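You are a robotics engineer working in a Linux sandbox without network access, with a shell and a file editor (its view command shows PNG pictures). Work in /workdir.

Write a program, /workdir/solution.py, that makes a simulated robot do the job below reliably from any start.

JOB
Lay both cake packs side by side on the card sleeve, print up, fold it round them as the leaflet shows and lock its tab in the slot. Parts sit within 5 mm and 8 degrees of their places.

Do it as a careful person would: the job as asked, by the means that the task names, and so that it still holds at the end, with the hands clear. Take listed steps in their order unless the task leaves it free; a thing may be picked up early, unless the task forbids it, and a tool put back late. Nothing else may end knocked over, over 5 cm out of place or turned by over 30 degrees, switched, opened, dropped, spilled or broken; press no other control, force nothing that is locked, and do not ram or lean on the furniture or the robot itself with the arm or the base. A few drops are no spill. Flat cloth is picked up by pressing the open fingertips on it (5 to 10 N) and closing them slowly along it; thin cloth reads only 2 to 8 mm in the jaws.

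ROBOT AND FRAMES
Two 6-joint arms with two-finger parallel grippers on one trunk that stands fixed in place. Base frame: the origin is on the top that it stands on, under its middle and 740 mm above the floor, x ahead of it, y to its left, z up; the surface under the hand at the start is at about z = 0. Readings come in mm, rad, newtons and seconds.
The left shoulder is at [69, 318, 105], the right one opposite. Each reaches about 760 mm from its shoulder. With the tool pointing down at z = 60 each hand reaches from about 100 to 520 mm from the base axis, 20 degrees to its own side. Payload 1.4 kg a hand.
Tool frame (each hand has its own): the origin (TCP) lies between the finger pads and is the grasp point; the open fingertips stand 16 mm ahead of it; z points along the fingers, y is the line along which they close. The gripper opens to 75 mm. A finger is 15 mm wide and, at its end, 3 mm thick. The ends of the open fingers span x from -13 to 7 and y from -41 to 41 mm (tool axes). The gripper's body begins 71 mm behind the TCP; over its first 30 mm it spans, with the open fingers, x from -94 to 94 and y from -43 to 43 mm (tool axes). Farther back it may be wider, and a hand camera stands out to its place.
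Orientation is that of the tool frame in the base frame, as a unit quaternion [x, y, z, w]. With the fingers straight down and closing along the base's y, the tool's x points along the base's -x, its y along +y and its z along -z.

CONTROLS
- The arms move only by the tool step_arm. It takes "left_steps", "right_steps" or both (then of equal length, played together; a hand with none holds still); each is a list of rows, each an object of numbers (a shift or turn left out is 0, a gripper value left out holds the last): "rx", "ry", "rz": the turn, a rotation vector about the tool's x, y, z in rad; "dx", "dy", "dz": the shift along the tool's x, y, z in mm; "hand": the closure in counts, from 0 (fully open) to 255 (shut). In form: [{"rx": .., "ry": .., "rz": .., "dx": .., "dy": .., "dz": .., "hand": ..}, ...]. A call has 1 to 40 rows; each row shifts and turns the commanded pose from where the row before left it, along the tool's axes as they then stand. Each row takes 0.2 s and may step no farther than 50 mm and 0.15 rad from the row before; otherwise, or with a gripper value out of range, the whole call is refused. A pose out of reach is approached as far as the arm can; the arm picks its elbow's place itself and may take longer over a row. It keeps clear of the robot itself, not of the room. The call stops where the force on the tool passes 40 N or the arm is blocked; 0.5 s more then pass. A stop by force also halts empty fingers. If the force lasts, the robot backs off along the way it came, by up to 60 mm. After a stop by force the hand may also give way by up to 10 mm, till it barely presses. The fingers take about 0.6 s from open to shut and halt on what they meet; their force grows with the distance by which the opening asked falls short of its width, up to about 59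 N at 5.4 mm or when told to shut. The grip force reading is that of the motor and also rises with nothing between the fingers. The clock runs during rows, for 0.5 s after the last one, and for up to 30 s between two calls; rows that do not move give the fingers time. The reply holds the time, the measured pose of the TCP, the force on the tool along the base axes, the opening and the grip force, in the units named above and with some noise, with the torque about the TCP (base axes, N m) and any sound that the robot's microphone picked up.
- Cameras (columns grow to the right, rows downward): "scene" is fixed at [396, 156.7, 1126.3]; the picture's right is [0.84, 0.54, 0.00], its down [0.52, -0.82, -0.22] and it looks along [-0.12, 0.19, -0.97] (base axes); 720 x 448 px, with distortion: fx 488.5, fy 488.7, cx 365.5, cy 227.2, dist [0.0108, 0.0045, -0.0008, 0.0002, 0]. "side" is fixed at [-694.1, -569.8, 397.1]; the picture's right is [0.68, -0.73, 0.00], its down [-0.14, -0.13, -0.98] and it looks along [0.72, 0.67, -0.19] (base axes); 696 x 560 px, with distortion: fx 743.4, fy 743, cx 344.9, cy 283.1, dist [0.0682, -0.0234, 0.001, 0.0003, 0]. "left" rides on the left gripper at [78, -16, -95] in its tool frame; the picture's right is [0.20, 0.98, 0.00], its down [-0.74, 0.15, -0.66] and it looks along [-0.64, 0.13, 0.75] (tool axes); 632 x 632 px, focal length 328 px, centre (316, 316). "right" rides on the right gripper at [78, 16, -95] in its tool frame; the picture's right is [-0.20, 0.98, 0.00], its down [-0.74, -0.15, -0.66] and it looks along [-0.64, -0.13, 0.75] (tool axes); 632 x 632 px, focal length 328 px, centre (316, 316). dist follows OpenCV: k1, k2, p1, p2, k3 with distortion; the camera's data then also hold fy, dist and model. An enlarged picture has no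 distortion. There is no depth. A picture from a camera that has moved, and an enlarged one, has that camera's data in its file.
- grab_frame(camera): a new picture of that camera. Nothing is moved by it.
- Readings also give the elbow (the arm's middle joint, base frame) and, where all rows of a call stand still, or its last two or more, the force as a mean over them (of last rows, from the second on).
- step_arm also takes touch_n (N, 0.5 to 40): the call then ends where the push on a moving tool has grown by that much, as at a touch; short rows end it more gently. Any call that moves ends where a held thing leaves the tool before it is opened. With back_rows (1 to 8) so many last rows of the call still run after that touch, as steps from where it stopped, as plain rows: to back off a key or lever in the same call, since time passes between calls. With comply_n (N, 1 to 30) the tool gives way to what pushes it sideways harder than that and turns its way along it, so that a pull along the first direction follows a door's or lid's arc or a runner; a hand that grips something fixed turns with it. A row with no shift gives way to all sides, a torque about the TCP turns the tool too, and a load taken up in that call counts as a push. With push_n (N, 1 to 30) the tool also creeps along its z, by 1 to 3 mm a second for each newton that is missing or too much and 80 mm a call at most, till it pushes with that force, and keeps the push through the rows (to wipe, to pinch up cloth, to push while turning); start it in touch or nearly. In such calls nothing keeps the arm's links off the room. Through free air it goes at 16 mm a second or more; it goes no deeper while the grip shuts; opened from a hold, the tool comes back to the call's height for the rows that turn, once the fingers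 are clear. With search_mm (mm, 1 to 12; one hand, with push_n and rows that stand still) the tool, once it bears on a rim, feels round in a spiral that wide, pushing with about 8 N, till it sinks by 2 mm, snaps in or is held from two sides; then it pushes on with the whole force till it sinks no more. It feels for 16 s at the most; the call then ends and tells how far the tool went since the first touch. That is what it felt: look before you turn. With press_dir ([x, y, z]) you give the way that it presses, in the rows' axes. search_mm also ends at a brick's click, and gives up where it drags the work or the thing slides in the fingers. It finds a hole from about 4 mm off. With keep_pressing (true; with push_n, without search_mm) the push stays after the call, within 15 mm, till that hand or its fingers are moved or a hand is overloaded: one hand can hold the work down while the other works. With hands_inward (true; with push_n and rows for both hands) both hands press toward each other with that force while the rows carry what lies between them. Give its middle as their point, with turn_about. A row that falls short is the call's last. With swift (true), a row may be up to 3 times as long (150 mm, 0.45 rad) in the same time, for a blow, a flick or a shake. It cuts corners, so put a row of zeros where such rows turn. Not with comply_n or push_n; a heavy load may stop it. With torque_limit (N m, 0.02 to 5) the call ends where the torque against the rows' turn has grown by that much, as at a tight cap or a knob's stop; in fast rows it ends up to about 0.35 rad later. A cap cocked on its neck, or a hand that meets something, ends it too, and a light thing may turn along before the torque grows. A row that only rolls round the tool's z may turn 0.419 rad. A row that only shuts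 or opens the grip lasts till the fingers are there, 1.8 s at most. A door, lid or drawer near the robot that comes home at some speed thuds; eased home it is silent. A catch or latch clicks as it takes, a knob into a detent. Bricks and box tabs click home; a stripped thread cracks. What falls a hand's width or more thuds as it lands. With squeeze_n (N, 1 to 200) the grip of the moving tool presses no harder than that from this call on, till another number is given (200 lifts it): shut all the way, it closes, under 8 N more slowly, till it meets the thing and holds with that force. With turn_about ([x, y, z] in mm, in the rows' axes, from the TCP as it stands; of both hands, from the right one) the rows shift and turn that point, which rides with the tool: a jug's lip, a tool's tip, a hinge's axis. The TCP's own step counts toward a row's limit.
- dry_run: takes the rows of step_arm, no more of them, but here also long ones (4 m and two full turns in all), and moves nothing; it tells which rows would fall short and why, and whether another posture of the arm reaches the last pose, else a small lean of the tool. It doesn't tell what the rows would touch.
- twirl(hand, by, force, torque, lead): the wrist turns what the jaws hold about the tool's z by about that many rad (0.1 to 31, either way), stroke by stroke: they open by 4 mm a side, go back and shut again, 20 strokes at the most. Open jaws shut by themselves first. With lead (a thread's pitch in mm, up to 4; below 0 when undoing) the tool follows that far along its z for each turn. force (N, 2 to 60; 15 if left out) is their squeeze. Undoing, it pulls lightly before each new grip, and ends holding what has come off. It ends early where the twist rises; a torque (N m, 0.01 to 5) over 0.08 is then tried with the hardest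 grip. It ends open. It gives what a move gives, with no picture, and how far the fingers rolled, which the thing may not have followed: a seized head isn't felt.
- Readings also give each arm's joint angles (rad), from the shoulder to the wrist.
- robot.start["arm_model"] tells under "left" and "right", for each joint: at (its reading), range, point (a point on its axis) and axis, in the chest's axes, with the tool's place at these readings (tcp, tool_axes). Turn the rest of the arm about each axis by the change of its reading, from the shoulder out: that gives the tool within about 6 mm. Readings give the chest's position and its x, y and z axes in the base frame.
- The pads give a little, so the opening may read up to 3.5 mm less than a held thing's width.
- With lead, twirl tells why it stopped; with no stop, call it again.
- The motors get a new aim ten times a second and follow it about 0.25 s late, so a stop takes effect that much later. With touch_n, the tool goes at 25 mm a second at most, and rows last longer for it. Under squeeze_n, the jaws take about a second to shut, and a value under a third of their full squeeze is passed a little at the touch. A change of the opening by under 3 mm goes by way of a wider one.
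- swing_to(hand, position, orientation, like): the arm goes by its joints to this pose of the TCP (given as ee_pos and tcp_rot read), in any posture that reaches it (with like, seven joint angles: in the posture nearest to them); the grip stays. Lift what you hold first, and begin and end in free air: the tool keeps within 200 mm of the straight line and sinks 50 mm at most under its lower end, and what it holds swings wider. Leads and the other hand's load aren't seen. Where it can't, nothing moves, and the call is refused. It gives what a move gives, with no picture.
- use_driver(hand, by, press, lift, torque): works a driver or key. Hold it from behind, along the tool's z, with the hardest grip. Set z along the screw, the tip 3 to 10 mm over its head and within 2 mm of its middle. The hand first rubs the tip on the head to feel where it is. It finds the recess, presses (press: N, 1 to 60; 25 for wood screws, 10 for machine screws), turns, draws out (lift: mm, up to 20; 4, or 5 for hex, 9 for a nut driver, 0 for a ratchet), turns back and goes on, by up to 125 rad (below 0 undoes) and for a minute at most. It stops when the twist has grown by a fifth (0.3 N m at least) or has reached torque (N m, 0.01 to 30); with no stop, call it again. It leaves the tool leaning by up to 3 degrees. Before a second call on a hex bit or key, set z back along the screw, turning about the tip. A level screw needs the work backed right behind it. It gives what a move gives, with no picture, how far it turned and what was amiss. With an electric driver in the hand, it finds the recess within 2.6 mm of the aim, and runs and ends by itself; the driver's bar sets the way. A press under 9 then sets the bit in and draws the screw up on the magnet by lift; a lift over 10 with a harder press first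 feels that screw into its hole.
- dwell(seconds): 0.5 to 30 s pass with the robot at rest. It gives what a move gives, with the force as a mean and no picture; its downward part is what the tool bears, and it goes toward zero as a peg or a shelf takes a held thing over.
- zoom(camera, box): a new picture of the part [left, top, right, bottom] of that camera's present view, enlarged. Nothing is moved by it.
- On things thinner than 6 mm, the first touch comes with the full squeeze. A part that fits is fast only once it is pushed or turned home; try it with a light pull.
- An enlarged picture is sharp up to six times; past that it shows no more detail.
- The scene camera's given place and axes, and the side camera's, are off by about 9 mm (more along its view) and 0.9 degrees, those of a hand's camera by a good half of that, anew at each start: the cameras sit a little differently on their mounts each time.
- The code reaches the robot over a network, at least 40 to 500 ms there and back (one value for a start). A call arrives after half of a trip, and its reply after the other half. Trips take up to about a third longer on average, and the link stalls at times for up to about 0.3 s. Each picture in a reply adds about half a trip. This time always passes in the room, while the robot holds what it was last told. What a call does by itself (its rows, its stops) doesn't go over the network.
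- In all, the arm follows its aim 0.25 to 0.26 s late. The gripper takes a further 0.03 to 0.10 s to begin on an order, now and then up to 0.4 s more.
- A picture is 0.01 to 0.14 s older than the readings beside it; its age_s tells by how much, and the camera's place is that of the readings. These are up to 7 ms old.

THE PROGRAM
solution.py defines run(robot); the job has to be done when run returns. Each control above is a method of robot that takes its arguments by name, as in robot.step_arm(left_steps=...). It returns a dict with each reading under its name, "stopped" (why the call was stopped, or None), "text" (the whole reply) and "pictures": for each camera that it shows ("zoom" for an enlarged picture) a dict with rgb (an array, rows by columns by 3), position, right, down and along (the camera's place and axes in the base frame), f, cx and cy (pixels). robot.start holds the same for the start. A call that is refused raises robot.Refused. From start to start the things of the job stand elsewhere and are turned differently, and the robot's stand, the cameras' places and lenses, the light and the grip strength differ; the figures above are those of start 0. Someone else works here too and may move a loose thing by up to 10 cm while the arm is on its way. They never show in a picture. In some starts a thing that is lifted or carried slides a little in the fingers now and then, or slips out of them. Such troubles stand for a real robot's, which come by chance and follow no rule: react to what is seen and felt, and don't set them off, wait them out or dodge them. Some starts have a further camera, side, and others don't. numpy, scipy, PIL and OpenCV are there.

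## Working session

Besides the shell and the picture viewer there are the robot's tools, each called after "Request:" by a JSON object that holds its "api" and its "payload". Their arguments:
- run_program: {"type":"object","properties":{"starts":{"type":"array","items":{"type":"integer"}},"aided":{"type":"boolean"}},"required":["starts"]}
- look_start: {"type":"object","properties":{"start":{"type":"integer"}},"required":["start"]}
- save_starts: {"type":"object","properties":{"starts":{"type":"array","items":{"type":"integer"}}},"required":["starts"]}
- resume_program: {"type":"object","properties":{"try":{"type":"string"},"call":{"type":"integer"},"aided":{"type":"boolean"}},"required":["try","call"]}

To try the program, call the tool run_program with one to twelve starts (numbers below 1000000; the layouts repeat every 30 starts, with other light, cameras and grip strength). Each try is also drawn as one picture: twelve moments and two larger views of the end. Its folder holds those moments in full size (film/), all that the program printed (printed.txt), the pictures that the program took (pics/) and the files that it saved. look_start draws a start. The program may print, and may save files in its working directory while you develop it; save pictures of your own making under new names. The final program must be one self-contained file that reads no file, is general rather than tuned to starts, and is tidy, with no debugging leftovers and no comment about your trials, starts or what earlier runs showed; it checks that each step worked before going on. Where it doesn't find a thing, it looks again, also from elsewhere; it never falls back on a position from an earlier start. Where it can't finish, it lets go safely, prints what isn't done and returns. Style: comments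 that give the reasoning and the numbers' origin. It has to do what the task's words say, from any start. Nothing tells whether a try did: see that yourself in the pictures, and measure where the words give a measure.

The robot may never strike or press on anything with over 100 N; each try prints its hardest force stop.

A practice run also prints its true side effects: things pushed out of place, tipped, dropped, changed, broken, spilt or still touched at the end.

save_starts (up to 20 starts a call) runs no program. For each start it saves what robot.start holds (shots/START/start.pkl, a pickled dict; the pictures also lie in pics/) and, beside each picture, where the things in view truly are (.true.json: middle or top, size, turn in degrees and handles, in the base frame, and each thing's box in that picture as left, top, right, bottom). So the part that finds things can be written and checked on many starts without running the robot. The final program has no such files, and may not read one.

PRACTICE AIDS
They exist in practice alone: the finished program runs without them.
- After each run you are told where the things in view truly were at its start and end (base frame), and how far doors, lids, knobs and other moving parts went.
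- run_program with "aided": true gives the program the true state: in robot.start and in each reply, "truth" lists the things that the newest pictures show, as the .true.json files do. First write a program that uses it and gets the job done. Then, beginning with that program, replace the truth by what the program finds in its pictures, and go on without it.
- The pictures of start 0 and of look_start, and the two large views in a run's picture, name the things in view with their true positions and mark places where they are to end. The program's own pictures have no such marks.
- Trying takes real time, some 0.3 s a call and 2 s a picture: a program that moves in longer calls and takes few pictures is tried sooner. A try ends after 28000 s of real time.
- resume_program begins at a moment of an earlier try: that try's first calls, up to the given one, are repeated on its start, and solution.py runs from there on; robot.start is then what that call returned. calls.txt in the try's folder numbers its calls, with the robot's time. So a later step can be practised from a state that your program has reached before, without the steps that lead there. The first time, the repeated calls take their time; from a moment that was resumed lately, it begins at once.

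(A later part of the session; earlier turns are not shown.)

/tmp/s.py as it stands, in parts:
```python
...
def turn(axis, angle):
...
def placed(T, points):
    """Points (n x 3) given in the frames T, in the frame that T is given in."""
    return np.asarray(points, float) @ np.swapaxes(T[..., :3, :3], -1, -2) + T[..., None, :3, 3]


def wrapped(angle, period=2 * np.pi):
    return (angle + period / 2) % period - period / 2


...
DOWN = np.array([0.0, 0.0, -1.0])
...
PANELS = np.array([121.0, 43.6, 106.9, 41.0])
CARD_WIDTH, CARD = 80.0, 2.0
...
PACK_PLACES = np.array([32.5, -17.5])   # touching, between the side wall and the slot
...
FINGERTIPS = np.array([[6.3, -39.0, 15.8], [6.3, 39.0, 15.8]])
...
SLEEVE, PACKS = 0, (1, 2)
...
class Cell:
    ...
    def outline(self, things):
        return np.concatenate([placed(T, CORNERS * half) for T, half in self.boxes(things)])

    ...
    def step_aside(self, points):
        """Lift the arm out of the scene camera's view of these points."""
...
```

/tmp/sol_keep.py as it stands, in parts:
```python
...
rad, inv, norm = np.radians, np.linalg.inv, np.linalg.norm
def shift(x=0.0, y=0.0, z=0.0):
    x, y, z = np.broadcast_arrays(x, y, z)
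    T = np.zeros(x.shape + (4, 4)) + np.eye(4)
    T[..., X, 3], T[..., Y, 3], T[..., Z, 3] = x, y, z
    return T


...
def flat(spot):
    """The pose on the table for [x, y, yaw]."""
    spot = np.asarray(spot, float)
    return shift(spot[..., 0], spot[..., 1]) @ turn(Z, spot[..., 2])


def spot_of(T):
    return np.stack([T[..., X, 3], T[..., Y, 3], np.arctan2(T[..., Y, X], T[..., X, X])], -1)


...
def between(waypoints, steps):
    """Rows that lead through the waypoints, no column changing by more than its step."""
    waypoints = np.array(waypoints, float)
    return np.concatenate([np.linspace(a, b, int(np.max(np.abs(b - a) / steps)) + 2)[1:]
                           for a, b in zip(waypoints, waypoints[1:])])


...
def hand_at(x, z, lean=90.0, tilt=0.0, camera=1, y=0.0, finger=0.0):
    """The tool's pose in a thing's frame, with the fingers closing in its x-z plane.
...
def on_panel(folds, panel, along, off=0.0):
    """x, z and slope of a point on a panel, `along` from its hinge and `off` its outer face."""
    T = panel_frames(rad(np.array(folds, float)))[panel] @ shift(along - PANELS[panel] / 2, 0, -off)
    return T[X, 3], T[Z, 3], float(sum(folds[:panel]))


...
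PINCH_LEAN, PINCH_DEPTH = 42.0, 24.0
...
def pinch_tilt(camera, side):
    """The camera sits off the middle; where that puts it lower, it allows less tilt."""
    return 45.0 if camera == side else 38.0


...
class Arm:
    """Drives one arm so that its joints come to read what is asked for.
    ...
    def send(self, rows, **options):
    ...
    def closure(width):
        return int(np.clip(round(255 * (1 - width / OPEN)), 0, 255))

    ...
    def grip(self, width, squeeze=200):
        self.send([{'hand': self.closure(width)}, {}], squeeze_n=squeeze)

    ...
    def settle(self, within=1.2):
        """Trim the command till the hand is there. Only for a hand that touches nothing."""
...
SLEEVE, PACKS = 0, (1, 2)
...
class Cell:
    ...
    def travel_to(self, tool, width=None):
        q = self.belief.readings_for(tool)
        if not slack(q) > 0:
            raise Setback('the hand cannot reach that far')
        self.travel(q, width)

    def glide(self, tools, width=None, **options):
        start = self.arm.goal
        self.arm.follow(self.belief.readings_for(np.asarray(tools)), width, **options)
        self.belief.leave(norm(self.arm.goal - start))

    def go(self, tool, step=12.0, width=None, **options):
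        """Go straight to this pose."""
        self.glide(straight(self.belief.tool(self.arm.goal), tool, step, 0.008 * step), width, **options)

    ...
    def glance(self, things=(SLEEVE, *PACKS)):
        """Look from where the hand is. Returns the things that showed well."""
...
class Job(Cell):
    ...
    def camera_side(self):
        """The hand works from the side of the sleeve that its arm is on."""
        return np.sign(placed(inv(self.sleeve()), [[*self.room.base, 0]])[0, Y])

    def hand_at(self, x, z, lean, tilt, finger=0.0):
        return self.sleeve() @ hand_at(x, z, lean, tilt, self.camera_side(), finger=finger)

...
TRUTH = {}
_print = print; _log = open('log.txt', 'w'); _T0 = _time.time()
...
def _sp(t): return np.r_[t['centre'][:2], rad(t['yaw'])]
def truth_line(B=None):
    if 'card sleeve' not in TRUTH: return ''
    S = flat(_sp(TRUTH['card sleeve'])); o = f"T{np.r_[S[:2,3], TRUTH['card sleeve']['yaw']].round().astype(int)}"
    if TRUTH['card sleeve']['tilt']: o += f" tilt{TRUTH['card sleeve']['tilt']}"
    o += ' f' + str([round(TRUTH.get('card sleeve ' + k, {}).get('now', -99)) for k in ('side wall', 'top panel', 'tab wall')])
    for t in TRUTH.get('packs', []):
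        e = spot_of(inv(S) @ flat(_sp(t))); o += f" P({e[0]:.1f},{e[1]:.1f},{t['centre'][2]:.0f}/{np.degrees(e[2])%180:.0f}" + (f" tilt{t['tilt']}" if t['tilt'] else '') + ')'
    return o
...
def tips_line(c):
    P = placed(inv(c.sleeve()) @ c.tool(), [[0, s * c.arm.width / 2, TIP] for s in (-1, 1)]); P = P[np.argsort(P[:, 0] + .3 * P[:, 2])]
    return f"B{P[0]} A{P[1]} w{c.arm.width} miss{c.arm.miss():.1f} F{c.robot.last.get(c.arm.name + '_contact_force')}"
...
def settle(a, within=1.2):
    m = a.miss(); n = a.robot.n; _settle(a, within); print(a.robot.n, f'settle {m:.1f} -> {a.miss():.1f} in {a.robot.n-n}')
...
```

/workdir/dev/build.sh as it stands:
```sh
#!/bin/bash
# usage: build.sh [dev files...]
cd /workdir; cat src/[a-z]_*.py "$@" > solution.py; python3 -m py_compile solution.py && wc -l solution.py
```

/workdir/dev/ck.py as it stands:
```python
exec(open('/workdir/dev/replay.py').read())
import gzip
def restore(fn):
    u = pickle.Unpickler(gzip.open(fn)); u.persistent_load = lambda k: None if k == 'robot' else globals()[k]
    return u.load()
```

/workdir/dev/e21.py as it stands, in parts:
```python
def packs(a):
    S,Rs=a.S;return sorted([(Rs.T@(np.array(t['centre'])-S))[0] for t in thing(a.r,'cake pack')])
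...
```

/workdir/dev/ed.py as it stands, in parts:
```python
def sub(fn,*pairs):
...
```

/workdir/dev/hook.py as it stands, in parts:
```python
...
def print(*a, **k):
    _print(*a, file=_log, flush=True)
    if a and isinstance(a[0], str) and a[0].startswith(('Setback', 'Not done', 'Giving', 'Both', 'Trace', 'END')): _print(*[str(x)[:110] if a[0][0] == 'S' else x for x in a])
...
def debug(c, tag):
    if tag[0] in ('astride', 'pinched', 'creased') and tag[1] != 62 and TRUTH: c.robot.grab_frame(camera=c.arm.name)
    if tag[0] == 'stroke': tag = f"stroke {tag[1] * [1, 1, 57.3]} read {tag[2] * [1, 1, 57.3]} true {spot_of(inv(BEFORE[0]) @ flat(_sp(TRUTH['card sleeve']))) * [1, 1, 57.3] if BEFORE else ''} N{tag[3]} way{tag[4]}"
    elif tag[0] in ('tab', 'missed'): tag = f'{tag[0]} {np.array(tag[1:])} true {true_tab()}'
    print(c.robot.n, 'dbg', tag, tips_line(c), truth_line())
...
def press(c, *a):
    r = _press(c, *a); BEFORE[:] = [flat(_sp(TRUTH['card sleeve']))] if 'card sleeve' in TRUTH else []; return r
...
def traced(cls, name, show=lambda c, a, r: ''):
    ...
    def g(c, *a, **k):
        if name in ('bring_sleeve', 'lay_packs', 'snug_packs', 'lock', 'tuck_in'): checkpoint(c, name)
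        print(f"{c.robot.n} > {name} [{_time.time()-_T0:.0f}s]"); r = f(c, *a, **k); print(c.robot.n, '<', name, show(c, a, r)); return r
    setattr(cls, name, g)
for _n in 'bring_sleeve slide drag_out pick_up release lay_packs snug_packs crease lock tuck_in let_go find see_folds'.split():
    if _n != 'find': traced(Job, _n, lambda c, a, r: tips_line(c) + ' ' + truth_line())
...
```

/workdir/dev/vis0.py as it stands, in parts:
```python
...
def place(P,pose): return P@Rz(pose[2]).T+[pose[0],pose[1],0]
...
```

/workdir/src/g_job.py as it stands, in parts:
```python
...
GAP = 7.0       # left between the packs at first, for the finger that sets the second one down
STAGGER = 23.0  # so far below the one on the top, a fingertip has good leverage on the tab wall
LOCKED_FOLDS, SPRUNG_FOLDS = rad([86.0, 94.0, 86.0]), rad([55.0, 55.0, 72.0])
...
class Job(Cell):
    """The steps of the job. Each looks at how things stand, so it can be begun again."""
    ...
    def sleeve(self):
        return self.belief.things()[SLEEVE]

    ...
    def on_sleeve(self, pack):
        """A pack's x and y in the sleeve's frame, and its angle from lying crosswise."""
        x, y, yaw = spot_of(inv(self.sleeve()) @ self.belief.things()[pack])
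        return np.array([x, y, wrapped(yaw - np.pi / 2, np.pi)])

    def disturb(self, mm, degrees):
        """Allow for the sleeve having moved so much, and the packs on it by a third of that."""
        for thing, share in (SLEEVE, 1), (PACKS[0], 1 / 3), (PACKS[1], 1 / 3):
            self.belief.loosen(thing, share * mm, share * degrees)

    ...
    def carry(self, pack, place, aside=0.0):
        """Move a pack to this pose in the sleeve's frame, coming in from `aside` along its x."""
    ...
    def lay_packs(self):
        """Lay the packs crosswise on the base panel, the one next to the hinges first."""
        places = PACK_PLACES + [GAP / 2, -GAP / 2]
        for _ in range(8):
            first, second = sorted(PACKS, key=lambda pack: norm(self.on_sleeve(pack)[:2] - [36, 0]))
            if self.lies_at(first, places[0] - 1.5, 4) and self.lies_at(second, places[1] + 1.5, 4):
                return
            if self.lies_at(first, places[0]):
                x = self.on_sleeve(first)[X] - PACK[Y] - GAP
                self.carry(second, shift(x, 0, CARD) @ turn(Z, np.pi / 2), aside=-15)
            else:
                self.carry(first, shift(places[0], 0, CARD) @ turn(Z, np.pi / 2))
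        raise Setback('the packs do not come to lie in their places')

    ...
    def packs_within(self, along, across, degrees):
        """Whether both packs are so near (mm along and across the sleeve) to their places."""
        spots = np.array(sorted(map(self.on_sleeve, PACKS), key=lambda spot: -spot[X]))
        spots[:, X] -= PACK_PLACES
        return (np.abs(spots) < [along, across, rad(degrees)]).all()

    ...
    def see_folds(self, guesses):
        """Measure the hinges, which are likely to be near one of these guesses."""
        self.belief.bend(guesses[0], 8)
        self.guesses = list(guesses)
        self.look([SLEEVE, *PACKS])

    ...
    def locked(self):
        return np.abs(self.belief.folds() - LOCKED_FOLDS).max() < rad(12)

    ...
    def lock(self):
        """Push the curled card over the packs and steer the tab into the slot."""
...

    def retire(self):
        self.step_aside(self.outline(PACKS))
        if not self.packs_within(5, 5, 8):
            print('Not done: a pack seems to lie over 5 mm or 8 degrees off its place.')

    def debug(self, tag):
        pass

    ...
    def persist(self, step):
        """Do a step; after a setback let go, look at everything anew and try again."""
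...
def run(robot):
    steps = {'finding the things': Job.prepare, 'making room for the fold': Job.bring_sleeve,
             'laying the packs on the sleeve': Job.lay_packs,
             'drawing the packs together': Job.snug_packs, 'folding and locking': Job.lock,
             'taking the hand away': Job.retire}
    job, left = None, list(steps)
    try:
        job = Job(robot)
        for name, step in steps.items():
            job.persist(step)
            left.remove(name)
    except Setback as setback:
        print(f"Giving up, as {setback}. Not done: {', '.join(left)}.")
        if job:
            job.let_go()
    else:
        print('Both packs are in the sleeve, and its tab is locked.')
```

```bash
cd /workdir; grep -n "astride\|pinched\|> lock" runs/048_start{61,63,70}/log.txt runs/047_start25/log.txt | cut -c1-200; ls runs/048_start{61,63,70}/*lock.pkl runs/047_start25/*lock.pkl
cat > dev/rp.py <<'E'
def exp(self):
    folds = np.degrees(self.belief.folds())
    tilt = pinch_tilt(self.camera_side(), self.arm.side)
    lean = max(folds.sum(), PINCH_LEAN)
    def astride(along):
        x, z, _ = on_panel(folds, 3, along)
        return self.hand_at(x, max(z, 3 + 13 * np.cos(rad(lean))), lean, tilt)
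    def say(tag):
        self.robot.grab_frame(camera='scene'); _print(tag, tips_line(self), truth_line())
    self.travel_to(shift(z=25) @ astride(62), 26)
    self.creased = True
    self.go(astride(62))
    self.glance([SLEEVE])
    folds = np.degrees(self.belief.folds())
    self.go(astride(45), 6)
    self.arm.settle()
    self.go(astride(18), 8)
    say('astride')
    folds[2] += lean - folds.sum()
    self.go(self.hand_at(*on_panel(folds, 3, PINCH_DEPTH), tilt), 3, width=16)
    say('moved')
    for w in (11, 6, 2.5, 0):
        self.arm.grip(w); say(w)
RESUME = (CK, exp)
E
(cat /tmp/sol_keep.py; echo "CK='/workdir/runs/048_start61/ck175_lock.pkl'"; cat dev/rp.py) > solution.py
```

```text
runs/048_start61/log.txt:200:175 > lock [670s]
runs/048_start61/log.txt:205:178 dbg ('astride', 62) B[258.2  -0.6  24.9] A[275.6  -0.6   5.3] w26.2 miss2.0 FNone T[440 536 132] f[0, 0, 20] P(31.8,1.0,22/90) P(-19.2,1.1,22/89)
runs/048_start61/log.txt:207:182 dbg ('astride', 18) B[219.4  -0.9  23.7] A[237.2  -1.    4.4] w26.2 miss1.4 FNone T[440 536 132] f[0, 0, 20] P(31.8,1.0,22/90) P(-19.2,1.1,22/89)
runs/048_start61/log.txt:208:185 dbg ('pinched', 0) B[226.7  -0.6  20.2] A[227.5  -0.6  19.3] w1.2 miss3.2 FNone T[440 534 131] f[0, 1, 40] P(37.3,3.3,22/89) P(-13.0,3.3,22/90)
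runs/048_start63/log.txt:175:160 > lock [593s]
runs/048_start63/log.txt:180:163 dbg ('astride', 62) B[260.2   1.5  29.7] A[277.5   1.4   9.9] w26.3 miss2.8 FNone T[379 415 113] f[0, 0, 20] P(-15.2,-0.1,22/90) P(38.1,0.1,22/90)
runs/048_start63/log.txt:182:166 dbg ('astride', 18) B[224.3   1.3  21.1] A[242.1   1.3   1.7] w26.3 miss5.5 FNone T[379 415 113] f[0, 0, 20] P(-15.2,-0.1,22/90) P(38.1,0.1,22/90)
runs/048_start63/log.txt:183:169 dbg ('pinched', 0) B[232.5  -0.2  20.2] A[233.3  -0.2  19.2] w1.3 miss5.8 FNone T[380 419 113] f[0, 1, 40] P(-15.0,3.1,22/90) P(37.5,1.4,22/90)
runs/048_start70/log.txt:165:135 > lock [547s]
runs/048_start70/log.txt:170:138 dbg ('astride', 62) B[259.6  -0.1  28.3] A[276.8  -0.1   8.7] w26.1 miss1.5 FNone T[448 527 141] f[0, 0, 20] P(-18.3,1.9,22/90) P(32.2,1.6,22/90)
runs/048_start70/log.txt:172:141 dbg ('astride', 18) B[220.4  -0.1  22.1] A[237.9   0.    2.8] w26.1 miss1.1 FNone T[448 527 141] f[0, 0, 20] P(-18.3,1.9,22/90) P(32.2,1.6,22/90)
runs/048_start70/log.txt:173:144 dbg ('pinched', 0) B[228.9  -0.6  18.1] A[229.6  -0.6  17.4] w1.0 miss1.2 FNone T[447 528 141] f[0, 2, 40] P(-14.1,1.5,22/91) P(37.2,1.8,22/90)
runs/047_start25/log.txt:217:179 > lock [593s]
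runs/047_start25/log.txt:222:182 dbg ('astride', 62) B[258.3  -1.5  32. ] A[275.7  -1.5  12.7] w26.0 miss3.6 FNone T[446 540 129] f[0, 0, 19] P(-16.4,0.4,22/90) P(39.0,0.5,22/90)
runs/047_start25/log.txt:224:188 dbg ('astride', 18) B[221.7  -1.5  25.3] A[239.3  -1.6   6.1] w26.0 miss4.3 FNone T[446 540 129] f[0, 0, 20] P(-17.2,1.0,22/90) P(39.0,0.5,22/90)
runs/047_start25/log.txt:225:191 dbg ('pinched', 0) B[228.4  -0.4  21.9] A[229.3  -0.4  21. ] w1.3 miss4.5 FNone T[445 539 129] f[0, 1, 40] P(-15.4,4.8,22/89) P(39.7,1.3,22/89)
runs/047_start25/log.txt:251:221 > lock [782s]
runs/047_start25/ck179_lock.pkl
runs/047_start25/ck221_lock.pkl
runs/048_start61/ck175_lock.pkl
runs/048_start63/ck160_lock.pkl
runs/048_start70/ck135_lock.pkl
```

Request:
{"api": "resume_program", "payload": {"try": "048_start61", "call": 175, "aided": true}}

```text
start 61: the program ran to its end; ended at 398 s after 17 calls; force stops 1, the hardest at 40 N; side effects: sleeve end is still touched; picture: runs/050_start61/film.png
truly, at the start (base frame, mm): card sleeve middle [219.0, 256.0, 1.0], turned -138.0 degrees; cake pack middle [213.0, 436.0, 20.0], turned -75.0 degrees; cake pack middle [415.0, 560.0, 20.0], turned 161.0 degrees; twin pack leaflet middle [342.0, 113.0, 133.0], turned -143.0 degrees; card sleeve side wall middle [158.0, 201.0, 1.0], turned to -0.0 degrees (shut 90.0, open 0.0)
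truly, at the end (base frame, mm): card sleeve middle [437.0, 539.0, 1.0], turned 132.0 degrees; cake pack middle [413.0, 563.0, 22.0], turned -139.0 degrees; cake pack middle [448.0, 526.0, 22.0], turned -139.0 degrees; card sleeve tab wall middle [287.0, 709.0, 22.0], turned to 38.1 degrees (shut 90.0, open 0.0); card sleeve top panel middle [333.0, 657.0, 5.0], turned to 2.8 degrees (shut 90.0, open 0.0); card sleeve side wall middle [383.0, 601.0, 1.0], turned to 0.6 degrees (shut 90.0, open 0.0); twin pack leaflet middle [342.0, 113.0, 133.0], turned -143.0 degrees
truly, parts that move: card sleeve side wall turns from 90 (shut) to 0 (open) degrees: -0 at the start, -0.1 to 1.9 on the way, 0.6 at the end; card sleeve top panel turns from 90 (shut) to 0 (open) degrees: -0 at the start, -0.2 to 2.8 on the way, 2.8 at the end; card sleeve tab wall turns from 90 (shut) to 0 (open) degrees: 20 at the start, 19.5 to 38.1 on the way, 38.1 at the end
astride B[219.5  -0.7  24.2] A[237.2  -0.9   4.8] w26.2 miss1.5 FNone T[440 537 132] f[0, 0, 21] P(33.9,1.8,22/90) P(-19.2,1.1,22/90)
moved B[223.1   0.2  23.9] A[233.9   0.2  11.8] w16.2 miss0.8 FNone T[441 535 132] f[1, 1, 22] P(33.9,1.8,22/90) P(-19.2,1.1,22/90)
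11 B[224.7  -0.4  23.3] A[232.2  -0.4  15. ] w11.2 miss2.1 FNone T[442 534 132] f[2, 1, 22] P(33.9,1.8,22/90) P(-19.2,1.1,22/90)
6 B[226.9  -0.5  21.7] A[230.5  -0.5  17.8] w5.3 miss2.6 FNone T[440 537 132] f[1, 2, 30] P(36.0,2.6,22/90) P(-17.8,1.2,22/90)
2.5 B[227.7  -0.5  22.2] A[229.4  -0.5  20.2] w2.6 miss4.1 FNone T[437 539 132] f[1, 3, 36] P(33.9,1.8,22/89) P(-17.0,0.5,22/89)
0 B[228.   -0.6  21.7] A[228.7  -0.6  20.9] w1.0 miss4.2 FNone T[437 539 132] f[1, 3, 38] P(33.9,1.8,22/89) P(-17.0,0.5,22/89)
END 192 calls 520s T[437 539 132] f[1, 3, 38] P(33.9,1.8,22/89) P(-17.0,0.5,22/89) | B[440 546 131] f[ 0  0 19] P(-16.1,1.1,22/90) P(31.6,1.5,22/90)
```

```bash
cd /workdir; python3 - <<'E'
s=open('dev/rp.py').read()
s=s.replace("""    for w in (11, 6, 2.5, 0):
        self.arm.grip(w); say(w)
""","""    t=self.robot.last['time_s']
    self.arm.grip(0, squeeze=3); _print(self.robot.last['time_s']-t, self.robot.last['left_grip_force']); say('soft')
    self.arm.grip(0, squeeze=20); say('20')
    self.arm.grip(0); say('hard')
""").replace("    say('astride')\n","")
open('dev/rp2.py','w').write(s)
E
(cat /tmp/sol_keep.py; echo "CK='/workdir/runs/048_start61/ck175_lock.pkl'"; cat dev/rp2.py) > solution.py
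```

```text
(no output)
```

Request:
{"api": "resume_program", "payload": {"try": "048_start61", "call": 175, "aided": true}}

```text
start 61: the program ran to its end; ended at 392 s after 10 calls; force stops 0; side effects: sleeve end is still touched; picture: runs/051_start61/film.png
truly, at the start (base frame, mm): card sleeve middle [219.0, 256.0, 1.0], turned -138.0 degrees; cake pack middle [213.0, 436.0, 20.0], turned -75.0 degrees; cake pack middle [415.0, 560.0, 20.0], turned 161.0 degrees; twin pack leaflet middle [342.0, 113.0, 133.0], turned -143.0 degrees; card sleeve side wall middle [158.0, 201.0, 1.0], turned to -0.0 degrees (shut 90.0, open 0.0)
truly, at the end (base frame, mm): card sleeve middle [441.0, 535.0, 1.0], turned 132.0 degrees; cake pack middle [416.0, 560.0, 22.0], turned -138.0 degrees; cake pack middle [453.0, 521.0, 22.0], turned -138.0 degrees; card sleeve tab wall middle [288.0, 708.0, 15.0], turned to 20.5 degrees (shut 90.0, open 0.0); card sleeve top panel middle [336.0, 653.0, 4.0], turned to 1.1 degrees (shut 90.0, open 0.0); card sleeve side wall middle [386.0, 597.0, 2.0], turned to 1.4 degrees (shut 90.0, open 0.0); twin pack leaflet middle [342.0, 113.0, 133.0], turned -143.0 degrees
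truly, parts that move: card sleeve side wall turns from 90 (shut) to 0 (open) degrees: -0 at the start, -0 to 1.4 on the way, 1.4 at the end; card sleeve top panel turns from 90 (shut) to 0 (open) degrees: -0.1 at the start, -0.1 to 1.1 on the way, 1.1 at the end; card sleeve tab wall turns from 90 (shut) to 0 (open) degrees: 19.5 at the start, 19.5 to 20.5 on the way, 20.5 at the end
moved B[224.8  -0.3  24.3] A[235.7  -0.3  12.3] w16.2 miss1.9 FNone T[441 535 132] f[1, 1, 20] P(35.3,1.9,22/90) P(-18.4,0.5,22/90)
Traceback (most recent call last):
  File "solution.py", line 2211, in run
    RESUME[1](job)
    ~~~~~~~~~^^^^^
  File "solution.py", line 2237, in exp
    t=self.robot.last['time_s']
      ~~~~~~~~~~~~~~~^^^^^^^^^^
KeyError: 'time_s'

END 185 calls 26s T[441 535 132] f[1, 1, 20] P(35.3,1.9,22/90) P(-18.4,0.5,22/90) | B[440 546 131] f[ 0  0 19] P(-16.1,1.1,22/90) P(31.6,1.5,22/90)
```

```bash
cd /workdir; python3 - <<'E'
s=open('dev/rp2.py').read()
s=s.replace("    t=self.robot.last['time_s']\n","").replace("_print(self.robot.last['time_s']-t, self.robot.last['left_grip_force']); ","")
s=s.replace("    self.creased = True\n","    self.creased = True; say('start')\n")
open('dev/rp2.py','w').write(s)
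E
(cat /tmp/sol_keep.py; echo "CK='/workdir/runs/048_start61/ck175_lock.pkl'"; cat dev/rp2.py) > solution.py
```

```text
(no output)
```

Request:
{"api": "resume_program", "payload": {"try": "048_start61", "call": 175, "aided": true}}

```text
start 61: the program ran to its end; ended at 397 s after 16 calls; force stops 0; side effects: sleeve end is still touched; picture: runs/052_start61/film.png
truly, at the start (base frame, mm): card sleeve middle [219.0, 256.0, 1.0], turned -138.0 degrees; cake pack middle [213.0, 436.0, 20.0], turned -75.0 degrees; cake pack middle [415.0, 560.0, 20.0], turned 161.0 degrees; twin pack leaflet middle [342.0, 113.0, 133.0], turned -143.0 degrees; card sleeve side wall middle [158.0, 201.0, 1.0], turned to -0.0 degrees (shut 90.0, open 0.0)
truly, at the end (base frame, mm): card sleeve middle [439.0, 538.0, 1.0], turned 132.0 degrees; cake pack middle [412.0, 565.0, 22.0], turned -139.0 degrees; cake pack middle [446.0, 528.0, 22.0], turned -139.0 degrees; card sleeve tab wall middle [288.0, 708.0, 16.0], turned to 40.8 degrees (shut 90.0, open 0.0); card sleeve top panel middle [334.0, 656.0, 1.0], turned to 0.3 degrees (shut 90.0, open 0.0); card sleeve side wall middle [384.0, 599.0, 1.0], turned to 0.0 degrees (shut 90.0, open 0.0); twin pack leaflet middle [342.0, 113.0, 133.0], turned -143.0 degrees
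truly, parts that move: card sleeve side wall turns from 90 (shut) to 0 (open) degrees: -0 at the start, -0 to 1.2 on the way, 0 at the end; card sleeve top panel turns from 90 (shut) to 0 (open) degrees: -0.1 at the start, -0.1 to 1 on the way, 0.3 at the end; card sleeve tab wall turns from 90 (shut) to 0 (open) degrees: 19.5 at the start, 19.5 to 41.1 on the way, 40.8 at the end
start B[259.6   0.3  56.8] A[277.2   0.5  37.5] w26.2 miss1.8 FNone T[439 537 132] f[0, 0, 20] P(33.9,1.8,22/90) P(-19.8,0.4,22/90)
moved B[224.   -0.5  22.6] A[234.8  -0.5  10.5] w16.2 miss1.0 FNone T[441 535 132] f[1, 1, 21] P(35.3,1.9,22/90) P(-18.4,0.5,22/90)
soft B[228.8  -0.4  17.9] A[229.9  -0.4  16.8] w1.5 miss0.8 FNone T[439 538 132] f[0, 0, 41] P(38.1,2.0,22/89) P(-12.1,1.5,22/89)
20 B[228.8  -0.4  18. ] A[229.9  -0.4  16.9] w1.5 miss0.9 FNone T[439 538 132] f[0, 0, 41] P(38.1,2.0,22/89) P(-12.1,1.5,22/89)
hard B[228.9  -0.4  18.1] A[229.9  -0.4  17. ] w1.5 miss0.9 FNone T[439 538 132] f[0, 0, 41] P(38.1,2.0,22/89) P(-12.1,1.5,22/89)
END 191 calls 42s T[439 538 132] f[0, 0, 41] P(38.1,2.0,22/89) P(-12.1,1.5,22/89) | B[440 546 131] f[ 0  0 19] P(-16.1,1.1,22/90) P(31.6,1.5,22/90)
```

```bash
cd /workdir; tail -12 runs/052_start61/calls.txt
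```

```text
180 386.0 s step_arm
181 387.0 s step_arm
182 388.0 s step_arm
183 389.6 s step_arm
184 390.8 s step_arm
185 391.1 s grab_frame
186 393.2 s step_arm
187 393.5 s grab_frame
188 394.8 s step_arm
189 395.1 s grab_frame
190 396.4 s step_arm
191 396.7 s grab_frame
```

```bash
cd /workdir; python3 - <<'E'
s=open('dev/rp.py').read()
i=s.index("    say('astride')"); j=s.index('RESUME')
s=s[:i]+"""    folds[2] += lean - folds.sum()
    T = self.hand_at(*on_panel(folds, 3, PINCH_DEPTH), tilt)
    def state():
        self.robot.grab_frame(camera='scene'); S = flat(_sp(TRUTH['card sleeve']))
        return np.array(sorted(spot_of(inv(S) @ flat(_sp(t)))[:2].tolist() for t in TRUTH['packs'])).ravel()
    self.go(T, 3, width=16)
    for rep in range(3):
        for ws in ((11, 6, 2.5, 0), (12, 8.5, 5, 0), (13, 9.5, 6.2, 3, 0), 'rows', (0,)):
            a = state()
            if ws == 'rows': self.arm.send([{'hand': Arm.closure(w)} for w in (12.6, 9.3, 6, 2.7, 0)] + [{}])
            else:
                for w in ws: self.arm.grip(w)
            b = state(); _print(ws, (b - a), 'w', self.arm.width, b)
            for w in (5, 9, 16): self.arm.grip(w)
"""+s[j:]
open('dev/rp3.py','w').write(s)
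E
(cat /tmp/sol_keep.py; echo "CK='/workdir/runs/048_start61/ck175_lock.pkl'"; cat dev/rp3.py) > solution.py
```

```text
(no output)
```

Request:
{"api": "resume_program", "payload": {"try": "048_start61", "call": 175, "aided": true}}

```text
start 61: the program ran to its end; ended at 529 s after 126 calls; force stops 0; side effects: sleeve end is still touched; picture: runs/053_start61/film.png
truly, at the start (base frame, mm): card sleeve middle [219.0, 256.0, 1.0], turned -138.0 degrees; cake pack middle [213.0, 436.0, 20.0], turned -75.0 degrees; cake pack middle [415.0, 560.0, 20.0], turned 161.0 degrees; twin pack leaflet middle [342.0, 113.0, 133.0], turned -143.0 degrees; card sleeve side wall middle [158.0, 201.0, 1.0], turned to -0.0 degrees (shut 90.0, open 0.0)
truly, at the end (base frame, mm): card sleeve middle [427.0, 550.0, 1.0], turned 131.0 degrees; cake pack middle [410.0, 565.0, 22.0], turned -138.0 degrees; cake pack middle [445.0, 528.0, 22.0], turned -138.0 degrees; card sleeve tab wall middle [276.0, 721.0, 29.0], turned to 23.9 degrees (shut 90.0, open 0.0); card sleeve top panel middle [323.0, 668.0, 11.0], turned to 3.6 degrees (shut 90.0, open 0.0); card sleeve side wall middle [372.0, 612.0, 2.0], turned to 3.9 degrees (shut 90.0, open 0.0); twin pack leaflet middle [342.0, 113.0, 133.0], turned -143.0 degrees
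truly, parts that move: card sleeve side wall turns from 90 (shut) to 0 (open) degrees: -0 at the start, -0 to 4.1 on the way, 3.9 at the end; card sleeve top panel turns from 90 (shut) to 0 (open) degrees: -0.1 at the start, -0.1 to 4.7 on the way, 3.6 at the end; card sleeve tab wall turns from 90 (shut) to 0 (open) degrees: 19.5 at the start, 19.5 to 38.7 on the way, 23.9 at the end
(11, 6, 2.5, 0) [-2.9  1.3 -3.6  0.5] w 1.0 [-22.7   1.6  30.3   2.3]
(12, 8.5, 5, 0) [-1.4 -0.1 -0.  -0. ] w 1.0 [-24.8   0.8  28.9   2.2]
(13, 9.5, 6.2, 3, 0) [-2.1 -0.8 -2.8 -0.1] w 1.0 [-27.7   0.7  24.7   2. ]
rows [-0.7  0.7 -0.1  1.4] w 1.0 [-28.4   1.3  23.9   2.7]
(0,) [ 1.4  0.1 -0.   0. ] w 1.0 [-27.7   0.7  23.3   1.9]
(11, 6, 2.5, 0) [-0.  -0.5  0.7 -0.3] w 1.0 [-28.4   0.8  23.2   2.3]
(12, 8.5, 5, 0) [-0.8  0.7 -0.8  0.7] w 1.0 [-29.1   0.1  21.8   2.2]
(13, 9.5, 6.2, 3, 0) [0. 0. 0. 0.] w 1.0 [-29.1   0.1  21.8   2.2]
rows [0.7 0.8 0.  0. ] w 1.4 [-28.4   0.8  21.8   2.2]
(0,) [-0.1  1.4 -0.1  1.4] w 1.0 [-28.4   0.8  22.5   3. ]
(11, 6, 2.5, 0) [-0.8  0.7 -0.8  0.7] w 1.0 [-28.4   0.8  21.8   2.2]
(12, 8.5, 5, 0) [0.7 0.8 0.  0. ] w 1.0 [-28.4   0.8  21.8   2.2]
(13, 9.5, 6.2, 3, 0) [0.7 0.8 0.  0. ] w 1.0 [-28.4   0.8  21.8   2.2]
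rows [0.7 0.8 0.  0. ] w 1.4 [-28.4   0.8  21.8   2.2]
(0,) [-0.7 -0.8 -0.  -0. ] w 1.0 [-29.1   0.1  21.8   2.2]
END 301 calls 312s T[427 550 131] f[4, 4, 24] P(22.5,3.0,22/91) P(-28.4,0.8,22/91) | B[440 546 131] f[ 0  0 19] P(-16.1,1.1,22/90) P(31.6,1.5,22/90)
```

```bash
cd /workdir; python3 - <<'E'
s=open('dev/rp.py').read()
i=s.index("    say('astride')"); j=s.index('RESUME')
s=s[:i]+"""    def state():
        self.robot.grab_frame(camera='scene'); S = flat(_sp(TRUTH['card sleeve']))
        return np.array(sorted(spot_of(inv(S) @ flat(_sp(t)))[:2].tolist() for t in TRUTH['packs'])).ravel()
    a = state(); _print('astride', truth_line())
    low = folds + [0, 0, lean - folds.sum()]
    high = folds + np.array([0.5, 0.5, 0]) * (lean - folds.sum())
    self.go(self.hand_at(*on_panel(low, 3, PINCH_DEPTH), tilt), 3, width=14)
    self.glide([self.hand_at(*on_panel(row, 3, PINCH_DEPTH), tilt) for row in between([low, high], [1, 1, 3])])
    b = state(); _print('lifted', b - a, tips_line(self), truth_line())
    self.arm.grip(0)
    b = state(); _print('shut', b - a, tips_line(self), truth_line())
"""+s[j:]
open('dev/rp4.py','w').write(s)
E
(cat /tmp/sol_keep.py; echo "CK='/workdir/runs/048_start61/ck175_lock.pkl'"; cat dev/rp4.py) > solution.py
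```

```text
(no output)
```

Request:
{"api": "resume_program", "payload": {"try": "048_start61", "call": 175, "aided": true}}

```text
start 61: the program ran to its end; ended at 395 s after 11 calls; force stops 0; side effects: sleeve end is still touched; picture: runs/054_start61/film.png
truly, at the start (base frame, mm): card sleeve middle [219.0, 256.0, 1.0], turned -138.0 degrees; cake pack middle [213.0, 436.0, 20.0], turned -75.0 degrees; cake pack middle [415.0, 560.0, 20.0], turned 161.0 degrees; twin pack leaflet middle [342.0, 113.0, 133.0], turned -143.0 degrees; card sleeve side wall middle [158.0, 201.0, 1.0], turned to -0.0 degrees (shut 90.0, open 0.0)
truly, at the end (base frame, mm): card sleeve middle [441.0, 535.0, 1.0], turned 132.0 degrees; cake pack middle [417.0, 559.0, 22.0], turned -138.0 degrees; cake pack middle [453.0, 520.0, 22.0], turned -138.0 degrees; card sleeve tab wall middle [295.0, 699.0, 60.0], turned to 21.4 degrees (shut 90.0, open 0.0); card sleeve top panel middle [339.0, 650.0, 28.0], turned to 9.4 degrees (shut 90.0, open 0.0); card sleeve side wall middle [387.0, 596.0, 5.0], turned to 10.8 degrees (shut 90.0, open 0.0); twin pack leaflet middle [342.0, 113.0, 133.0], turned -143.0 degrees
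truly, parts that move: card sleeve side wall turns from 90 (shut) to 0 (open) degrees: -0 at the start, -0 to 10.8 on the way, 10.8 at the end; card sleeve top panel turns from 90 (shut) to 0 (open) degrees: -0.1 at the start, -0.1 to 9.4 on the way, 9.4 at the end; card sleeve tab wall turns from 90 (shut) to 0 (open) degrees: 19.5 at the start, 19.5 to 21.5 on the way, 21.4 at the end
astride T[439 537 132] f[0, 0, 20] P(33.9,1.8,22/90) P(-19.8,0.4,22/90)
lifted [ 0.7  0.7 -0.   0. ] B[215.2   0.3  71.9] A[224.8   0.2  61.2] w14.3 miss1.6 FNone T[441 535 132] f[10, 8, 21] P(33.9,1.8,22/90) P(-19.2,1.1,22/90)
shut [ 0.7  0.7 -0.   0. ] B[219.8   0.1  68. ] A[220.7   0.1  67. ] w1.4 miss0.9 FNone T[441 535 132] f[11, 9, 22] P(33.9,1.8,22/90) P(-19.2,1.1,22/90)
END 186 calls 32s T[441 535 132] f[11, 9, 22] P(33.9,1.8,22/90) P(-19.2,1.1,22/90) | B[440 546 131] f[ 0  0 19] P(-16.1,1.1,22/90) P(31.6,1.5,22/90)
```

```bash
cd /workdir; (cat /tmp/sol_keep.py; echo "CK='/workdir/runs/048_start70/ck135_lock.pkl'"; cat dev/rp4.py) > solution.py
```

```text
(no output)
```

Request:
{"api": "resume_program", "payload": {"try": "048_start70", "call": 135, "aided": true}}

```text
start 70: the program ran to its end; ended at 301 s after 11 calls; force stops 0; side effects: sleeve end is still touched; picture: runs/055_start70/film.png
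truly, at the start (base frame, mm): card sleeve middle [264.0, 242.0, 1.0], turned -121.0 degrees; cake pack middle [182.0, 392.0, 20.0], turned 175.0 degrees; cake pack middle [377.0, 577.0, 20.0], turned 57.0 degrees; twin pack leaflet middle [372.0, 39.0, 133.0], turned -122.0 degrees; card sleeve tab wall middle [145.0, 44.0, 8.0], turned to 20.0 degrees (shut 90.0, open 0.0); card sleeve top panel middle [183.0, 107.0, 1.0], turned to -0.0 degrees (shut 90.0, open 0.0)
truly, at the end (base frame, mm): card sleeve middle [451.0, 525.0, 1.0], turned 141.0 degrees; cake pack middle [464.0, 513.0, 22.0], turned -129.0 degrees; cake pack middle [424.0, 544.0, 22.0], turned 51.0 degrees; card sleeve tab wall middle [281.0, 662.0, 62.0], turned to 20.9 degrees (shut 90.0, open 0.0); card sleeve top panel middle [332.0, 621.0, 29.0], turned to 9.8 degrees (shut 90.0, open 0.0); card sleeve side wall middle [387.0, 576.0, 5.0], turned to 11.2 degrees (shut 90.0, open 0.0); twin pack leaflet middle [372.0, 39.0, 133.0], turned -122.0 degrees
truly, parts that move: card sleeve tab wall turns from 90 (shut) to 0 (open) degrees: 20 at the start, 19.6 to 22.1 on the way, 20.9 at the end; card sleeve top panel turns from 90 (shut) to 0 (open) degrees: -0 at the start, -0.1 to 9.8 on the way, 9.8 at the end; card sleeve side wall turns from 90 (shut) to 0 (open) degrees: -0 at the start, -0 to 11.2 on the way, 11.2 at the end
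astride T[448 527 141] f[0, 0, 20] P(-18.3,1.9,22/90) P(32.2,1.6,22/90)
lifted [ 1.4 -0.1  0.8  0.6] B[214.8   1.1  72.2] A[224.3   1.1  61.7] w14.2 miss2.2 FNone T[451 525 141] f[10, 8, 22] P(-16.9,1.8,22/90) P(32.9,2.2,22/90)
shut [ 0.6 -0.8  0.8  0.6] B[219.3   0.9  68. ] A[220.2   0.9  67.1] w1.3 miss1.6 FNone T[451 525 141] f[11, 10, 21] P(-17.7,1.1,22/90) P(32.9,2.2,22/90)
END 146 calls 373s T[451 525 141] f[11, 10, 21] P(-17.7,1.1,22/90) P(32.9,2.2,22/90) | B[473 523 141] f[ 0  0 18] P(32.0,1.8,22/90) P(-13.4,1.5,22/90)
```

```bash
cd /workdir; (cat /tmp/sol_keep.py; echo "CK='/workdir/runs/048_start63/ck160_lock.pkl'"; cat dev/rp4.py) > solution.py
```

```text
(no output)
```

Request:
{"api": "resume_program", "payload": {"try": "048_start63", "call": 160, "aided": true}}

```text
start 63: the program ran to its end; ended at 381 s after 14 calls; force stops 0; side effects: sleeve end is still touched; picture: runs/056_start63/film.png
truly, at the start (base frame, mm): card sleeve middle [201.0, 216.0, 1.0], turned 155.0 degrees; cake pack middle [332.0, 318.0, 20.0], turned 144.0 degrees; cake pack middle [359.0, 499.0, 20.0], turned 102.0 degrees; twin pack leaflet middle [411.0, 16.0, 133.0], turned -137.0 degrees; card sleeve tab wall middle [-10.0, 312.0, 8.0], turned to 20.0 degrees (shut 90.0, open 0.0); card sleeve top panel middle [57.0, 282.0, 1.0], turned to -0.0 degrees (shut 90.0, open 0.0); card sleeve side wall middle [126.0, 251.0, 1.0], turned to -0.0 degrees (shut 90.0, open 0.0)
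truly, at the end (base frame, mm): card sleeve middle [380.0, 414.0, 1.0], turned 113.0 degrees; cake pack middle [387.0, 396.0, 22.0], turned -157.0 degrees; cake pack middle [366.0, 445.0, 22.0], turned 24.0 degrees; card sleeve tab wall middle [294.0, 616.0, 60.0], turned to 21.3 degrees (shut 90.0, open 0.0); card sleeve top panel middle [320.0, 555.0, 28.0], turned to 9.3 degrees (shut 90.0, open 0.0); card sleeve side wall middle [348.0, 489.0, 5.0], turned to 11.0 degrees (shut 90.0, open 0.0); twin pack leaflet middle [411.0, 16.0, 133.0], turned -137.0 degrees
truly, parts that move: card sleeve tab wall turns from 90 (shut) to 0 (open) degrees: 20 at the start, 19.8 to 21.9 on the way, 21.3 at the end; card sleeve top panel turns from 90 (shut) to 0 (open) degrees: -0 at the start, -0.2 to 9.3 on the way, 9.3 at the end; card sleeve side wall turns from 90 (shut) to 0 (open) degrees: -0 at the start, -0 to 11 on the way, 11 at the end
astride T[379 415 113] f[0, 0, 20] P(-15.2,-0.1,22/90) P(38.1,0.1,22/90)
lifted [-0.9  0.4 -0.9  0.4] B[217.8   0.1  70.7] A[227.5   0.1  60.2] w14.3 miss4.2 FNone T[379 415 113] f[10, 8, 22] P(-16.2,0.3,22/90) P(37.2,0.5,22/90)
shut [-4.1  0.6 -4.1  0.6] B[222.    0.3  66.2] A[222.9   0.3  65.3] w1.3 miss3.8 FNone T[380 414 113] f[11, 9, 21] P(-19.3,0.6,22/90) P(34.0,0.8,22/91)
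END 174 calls 435s T[380 414 113] f[11, 9, 21] P(-19.3,0.6,22/90) P(34.0,0.8,22/91) | B[390 407 113] f[ 0  0 19] P(-13.5,0.4,22/89) P(37.1,0.2,22/90)
```

```bash
cd /workdir; sed 's/high = folds + .*/high = folds + np.array([22, 19, 0])/; s/\[1, 1, 3\]/[1.5, 1.5, 3]/' dev/rp4.py > dev/rp5.py; (cat /tmp/sol_keep.py; echo "CK='/workdir/runs/048_start63/ck160_lock.pkl'"; cat dev/rp5.py) > solution.py
```

```text
(no output)
```

Request:
{"api": "resume_program", "payload": {"try": "048_start63", "call": 160, "aided": true}}

```text
start 63: the program ran to its end; ended at 379 s after 12 calls; force stops 0; side effects: sleeve end is still touched; picture: runs/057_start63/film.png
truly, at the start (base frame, mm): card sleeve middle [201.0, 216.0, 1.0], turned 155.0 degrees; cake pack middle [332.0, 318.0, 20.0], turned 144.0 degrees; cake pack middle [359.0, 499.0, 20.0], turned 102.0 degrees; twin pack leaflet middle [411.0, 16.0, 133.0], turned -137.0 degrees; card sleeve tab wall middle [-10.0, 312.0, 8.0], turned to 20.0 degrees (shut 90.0, open 0.0); card sleeve top panel middle [57.0, 282.0, 1.0], turned to -0.0 degrees (shut 90.0, open 0.0); card sleeve side wall middle [126.0, 251.0, 1.0], turned to -0.0 degrees (shut 90.0, open 0.0)
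truly, at the end (base frame, mm): card sleeve middle [380.0, 414.0, 1.0], turned 113.0 degrees; cake pack middle [386.0, 399.0, 22.0], turned -157.0 degrees; cake pack middle [365.0, 447.0, 22.0], turned 23.0 degrees; card sleeve tab wall middle [303.0, 594.0, 103.0], turned to 22.1 degrees (shut 90.0, open 0.0); card sleeve top panel middle [324.0, 545.0, 52.0], turned to 12.7 degrees (shut 90.0, open 0.0); card sleeve side wall middle [348.0, 488.0, 10.0], turned to 24.7 degrees (shut 90.0, open 0.0); twin pack leaflet middle [411.0, 16.0, 133.0], turned -137.0 degrees
truly, parts that move: card sleeve tab wall turns from 90 (shut) to 0 (open) degrees: 20 at the start, 19.8 to 22.4 on the way, 22.1 at the end; card sleeve top panel turns from 90 (shut) to 0 (open) degrees: -0 at the start, -0 to 12.7 on the way, 12.7 at the end; card sleeve side wall turns from 90 (shut) to 0 (open) degrees: -0 at the start, -0 to 24.7 on the way, 24.7 at the end
astride T[379 415 113] f[0, 0, 20] P(-15.2,-0.1,22/90) P(38.1,0.1,22/90)
lifted [-0.9  0.4 -1.8  0.8] B[187.8   1.2 110.6] A[200.1   1.3 103.3] w14.3 miss2.2 FNone T[379 415 113] f[23, 12, 22] P(-16.2,0.3,22/90) P(36.2,0.9,22/90 tilt1)
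shut [-0.9  0.4 -0.9  0.4] B[193.7   0.9 107.3] A[194.9   0.9 106.7] w1.3 miss1.9 FNone T[380 414 113] f[25, 13, 22] P(-16.2,0.3,22/90) P(37.2,0.5,22/90 tilt1)
END 172 calls 37s T[380 414 113] f[25, 13, 22] P(-16.2,0.3,22/90) P(37.2,0.5,22/90 tilt1) | B[390 407 113] f[ 0  0 19] P(-13.5,0.4,22/89) P(37.1,0.2,22/90)
```

```bash
cd /workdir; cp -r src bak/src_2010; cat dev/ed.py; python3 - <<'E'
import sys; sys.path.insert(0,'dev')
from ed import sub
sub('src/g_job.py',
("""        folds[2] += lean - folds.sum()
        self.go(self.hand_at(*on_panel(folds, 3, PINCH_DEPTH), tilt), 3, width=0, squeeze_n=200)
        self.arm.grip(0)
""","""        # Jaws that shut askew on card that lies on the table jerk it from under the packs.
        # So the lower finger first lifts the wall, till that lies along the pads.
        low, folds = folds + [0, 0, lean - folds.sum()], np.maximum(folds, [18, 14, 0])
        self.go(pinching(low), 3, width=14)
        self.glide([pinching(row) for row in between([low, folds], [1.5, 1.5, 3])])
        self.arm.grip(0)
"""),
("""        self.travel_to(shift(z=25) @ astride(62), 26)
""","""        def pinching(angles):
            return self.hand_at(*on_panel(angles, 3, PINCH_DEPTH), tilt)

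        self.travel_to(shift(z=25) @ astride(62), 26)
"""),
("""            self.glide([self.hand_at(*on_panel(row, 3, PINCH_DEPTH), tilt)
                        for row in between([folds, goal], [2.5, 3, 6])])
""","""            self.glide([pinching(row) for row in between([folds, goal], [2.5, 3, 6])])
"""),
("""        return np.array([x, y, wrapped(yaw - np.pi / 2, np.pi)])
""","""        return np.array([x, y + PARALLAX * self.camera_side(), wrapped(yaw - np.pi / 2, np.pi)])
"""),
("""STAGGER = 23.0""","""PARALLAX = 0.6  # seen from one end, a pack on the sleeve seems so much farther off than it is
STAGGER = 23.0"""),
("""        places = PACK_PLACES + [GAP / 2, -GAP / 2]
""","""        places = PACK_PLACES + [GAP / 2, -GAP / 2]
        crosswise = shift(0, -PARALLAX * self.camera_side(), CARD) @ turn(Z, np.pi / 2)
"""),
("self.carry(second, shift(x, 0, CARD) @ turn(Z, np.pi / 2), aside=-15)","self.carry(second, shift(x) @ crosswise, aside=-15)"),
("self.carry(first, shift(places[0], 0, CARD) @ turn(Z, np.pi / 2))","self.carry(first, shift(places[0]) @ crosswise)"),
("""    def retire(self):
        self.step_aside(self.outline(PACKS))
        if not self.packs_within(5, 5, 8):
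            print('Not done: a pack seems to lie over 5 mm or 8 degrees off its place.')
""","""    def square_up(self):
        \"\"\"Stand the walls upright: the hinges' spring leans them till they bear on the packs.\"\"\"
        for _ in range(3):
            self.lock()
            side = self.belief.folds()[0]
            if side > rad(85.5):
                return
            # Drawn over to 94 degrees, the side wall pushes the packs 1 mm past their places,
            # and there they hold the tab wall within 2 degrees of upright.
            way, back = PANELS[1] * (np.cos(side) - np.cos(rad(94))), -self.sleeve()[:3, X]
            tool = self.hand_at(10, PANELS[1] + CARD, 90, 10)
            self.travel_to(shift(z=16) @ tool, 40)
            pressed = self.press(tool, 5)
            for lead in np.arange(way, way + 15, 1.5):
                self.glide([shift(*back * lead) @ pressed], force=5 * DOWN)
                gone = (placed(self.tool(), FINGERTIPS) - placed(pressed, FINGERTIPS)).mean(0) @ back
                self.debug(('square', lead, gone, way))
                if gone > way - 0.7:
                    break
            self.glide(shift(z=[0, 4, 10, 20]) @ self.tool())
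            self.disturb(4, 2)
            self.see_folds([LOCKED_FOLDS, SPRUNG_FOLDS])

    def retire(self):
        self.step_aside(self.outline(PACKS))
"""),
("""             'taking the hand away': Job.retire}""","""             'squaring the sleeve up': Job.square_up, 'taking the hand away': Job.retire}"""),
("""    else:
        print('Both packs are in the sleeve, and its tab is locked.')""","""        return
    if job.packs_within(5, 5, 8):
        print('Both packs are in the sleeve, and its tab is locked.')
    else:
        print('Not done: the tab is locked, but a pack lies over 5 mm or 8 degrees off its place.')"""),
)
sub('dev/hook.py',("'lock', 'tuck_in'): checkpoint","'lock', 'tuck_in', 'square_up'): checkpoint"),("tuck_in let_go","tuck_in square_up let_go"),
("    elif tag[0] in ('tab',","    elif tag[0] == 'square' and TRUTH: c.robot.grab_frame(camera='scene'); tag = f'square {np.array(tag[1:])}'\n    elif tag[0] in ('tab',"))
E
grep -n "^FINGERTIPS" src/*.py
cat > dev/res.py <<'E'
def rest(job):
    for s in (Job.lock, Job.square_up, Job.retire): job.persist(s)
RESUME = (CK, rest)
E
echo "CK='/workdir/runs/048_start63/ck160_lock.pkl'" > /tmp/ck.py; dev/build.sh dev/hook.py /tmp/ck.py dev/res.py
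```

```text
def sub(fn,*pairs):
    fn='/workdir/'+fn; s=open(fn).read()
    for a,b in pairs:
        if isinstance(a,tuple):
            i=s.index(a[0]); j=s.index(a[1],i) if a[1] else len(s); s=s[:i]+b+s[j:]
        else:
            assert s.count(a)==1,(fn,a,s.count(a)); s=s.replace(a,b)
    open(fn,'w').write(s)
src/c_belief.py:23:FINGERTIPS = np.array([[6.3, -39.0, 15.8], [6.3, 39.0, 15.8]])
2251 solution.py
```

Request:
{"api": "resume_program", "payload": {"try": "048_start63", "call": 160, "aided": true}}

```text
start 63: the program ran to its end; ended at 797 s after 201 calls; force stops 0; side effects: none; picture: runs/058_start63/film.png
truly, at the start (base frame, mm): card sleeve middle [201.0, 216.0, 1.0], turned 155.0 degrees; cake pack middle [332.0, 318.0, 20.0], turned 144.0 degrees; cake pack middle [359.0, 499.0, 20.0], turned 102.0 degrees; twin pack leaflet middle [411.0, 16.0, 133.0], turned -137.0 degrees; card sleeve tab wall middle [-10.0, 312.0, 8.0], turned to 20.0 degrees (shut 90.0, open 0.0); card sleeve top panel middle [57.0, 282.0, 1.0], turned to -0.0 degrees (shut 90.0, open 0.0); card sleeve side wall middle [126.0, 251.0, 1.0], turned to -0.0 degrees (shut 90.0, open 0.0)
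truly, at the end (base frame, mm): card sleeve middle [400.0, 383.0, 1.0], turned 114.0 degrees; cake pack middle [406.0, 368.0, 22.0], turned -156.0 degrees; cake pack middle [386.0, 414.0, 22.0], turned 24.0 degrees; card sleeve top panel middle [396.0, 393.0, 44.0], turned to 94.8 degrees (shut 90.0, open 0.0); card sleeve side wall middle [375.0, 440.0, 23.0], turned to 85.1 degrees (shut 90.0, open 0.0); card sleeve tab wall middle [418.0, 342.0, 23.0], turned to 85.1 degrees (shut 90.0, open 0.0); twin pack leaflet middle [411.0, 16.0, 133.0], turned -137.0 degrees
truly, parts that move: card sleeve tab wall turns from 90 (shut) to 0 (open) degrees: 20 at the start, 19.8 to 140.2 on the way, 85.1 at the end; card sleeve top panel turns from 90 (shut) to 0 (open) degrees: -0 at the start, -0 to 95.8 on the way, 94.8 at the end; card sleeve side wall turns from 90 (shut) to 0 (open) degrees: -0 at the start, -0 to 91.9 on the way, 85.1 at the end
Setback: the arm finds no free way
Setback: the arm finds no free way
Setback: the arm finds no free way
Setback: the arm finds no free way
Setback: the arm finds no free way
Setback: the arm finds no free way
END 361 calls 696s T[400 383 114] f[85, 95, 85] P(-16.1,0.6,22/90) P(34.0,0.2,22/90) | B[409 375 113] f[86 94 86] P(-16.7,0.3,22/90) P(33.3,0.1,22/90)
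```

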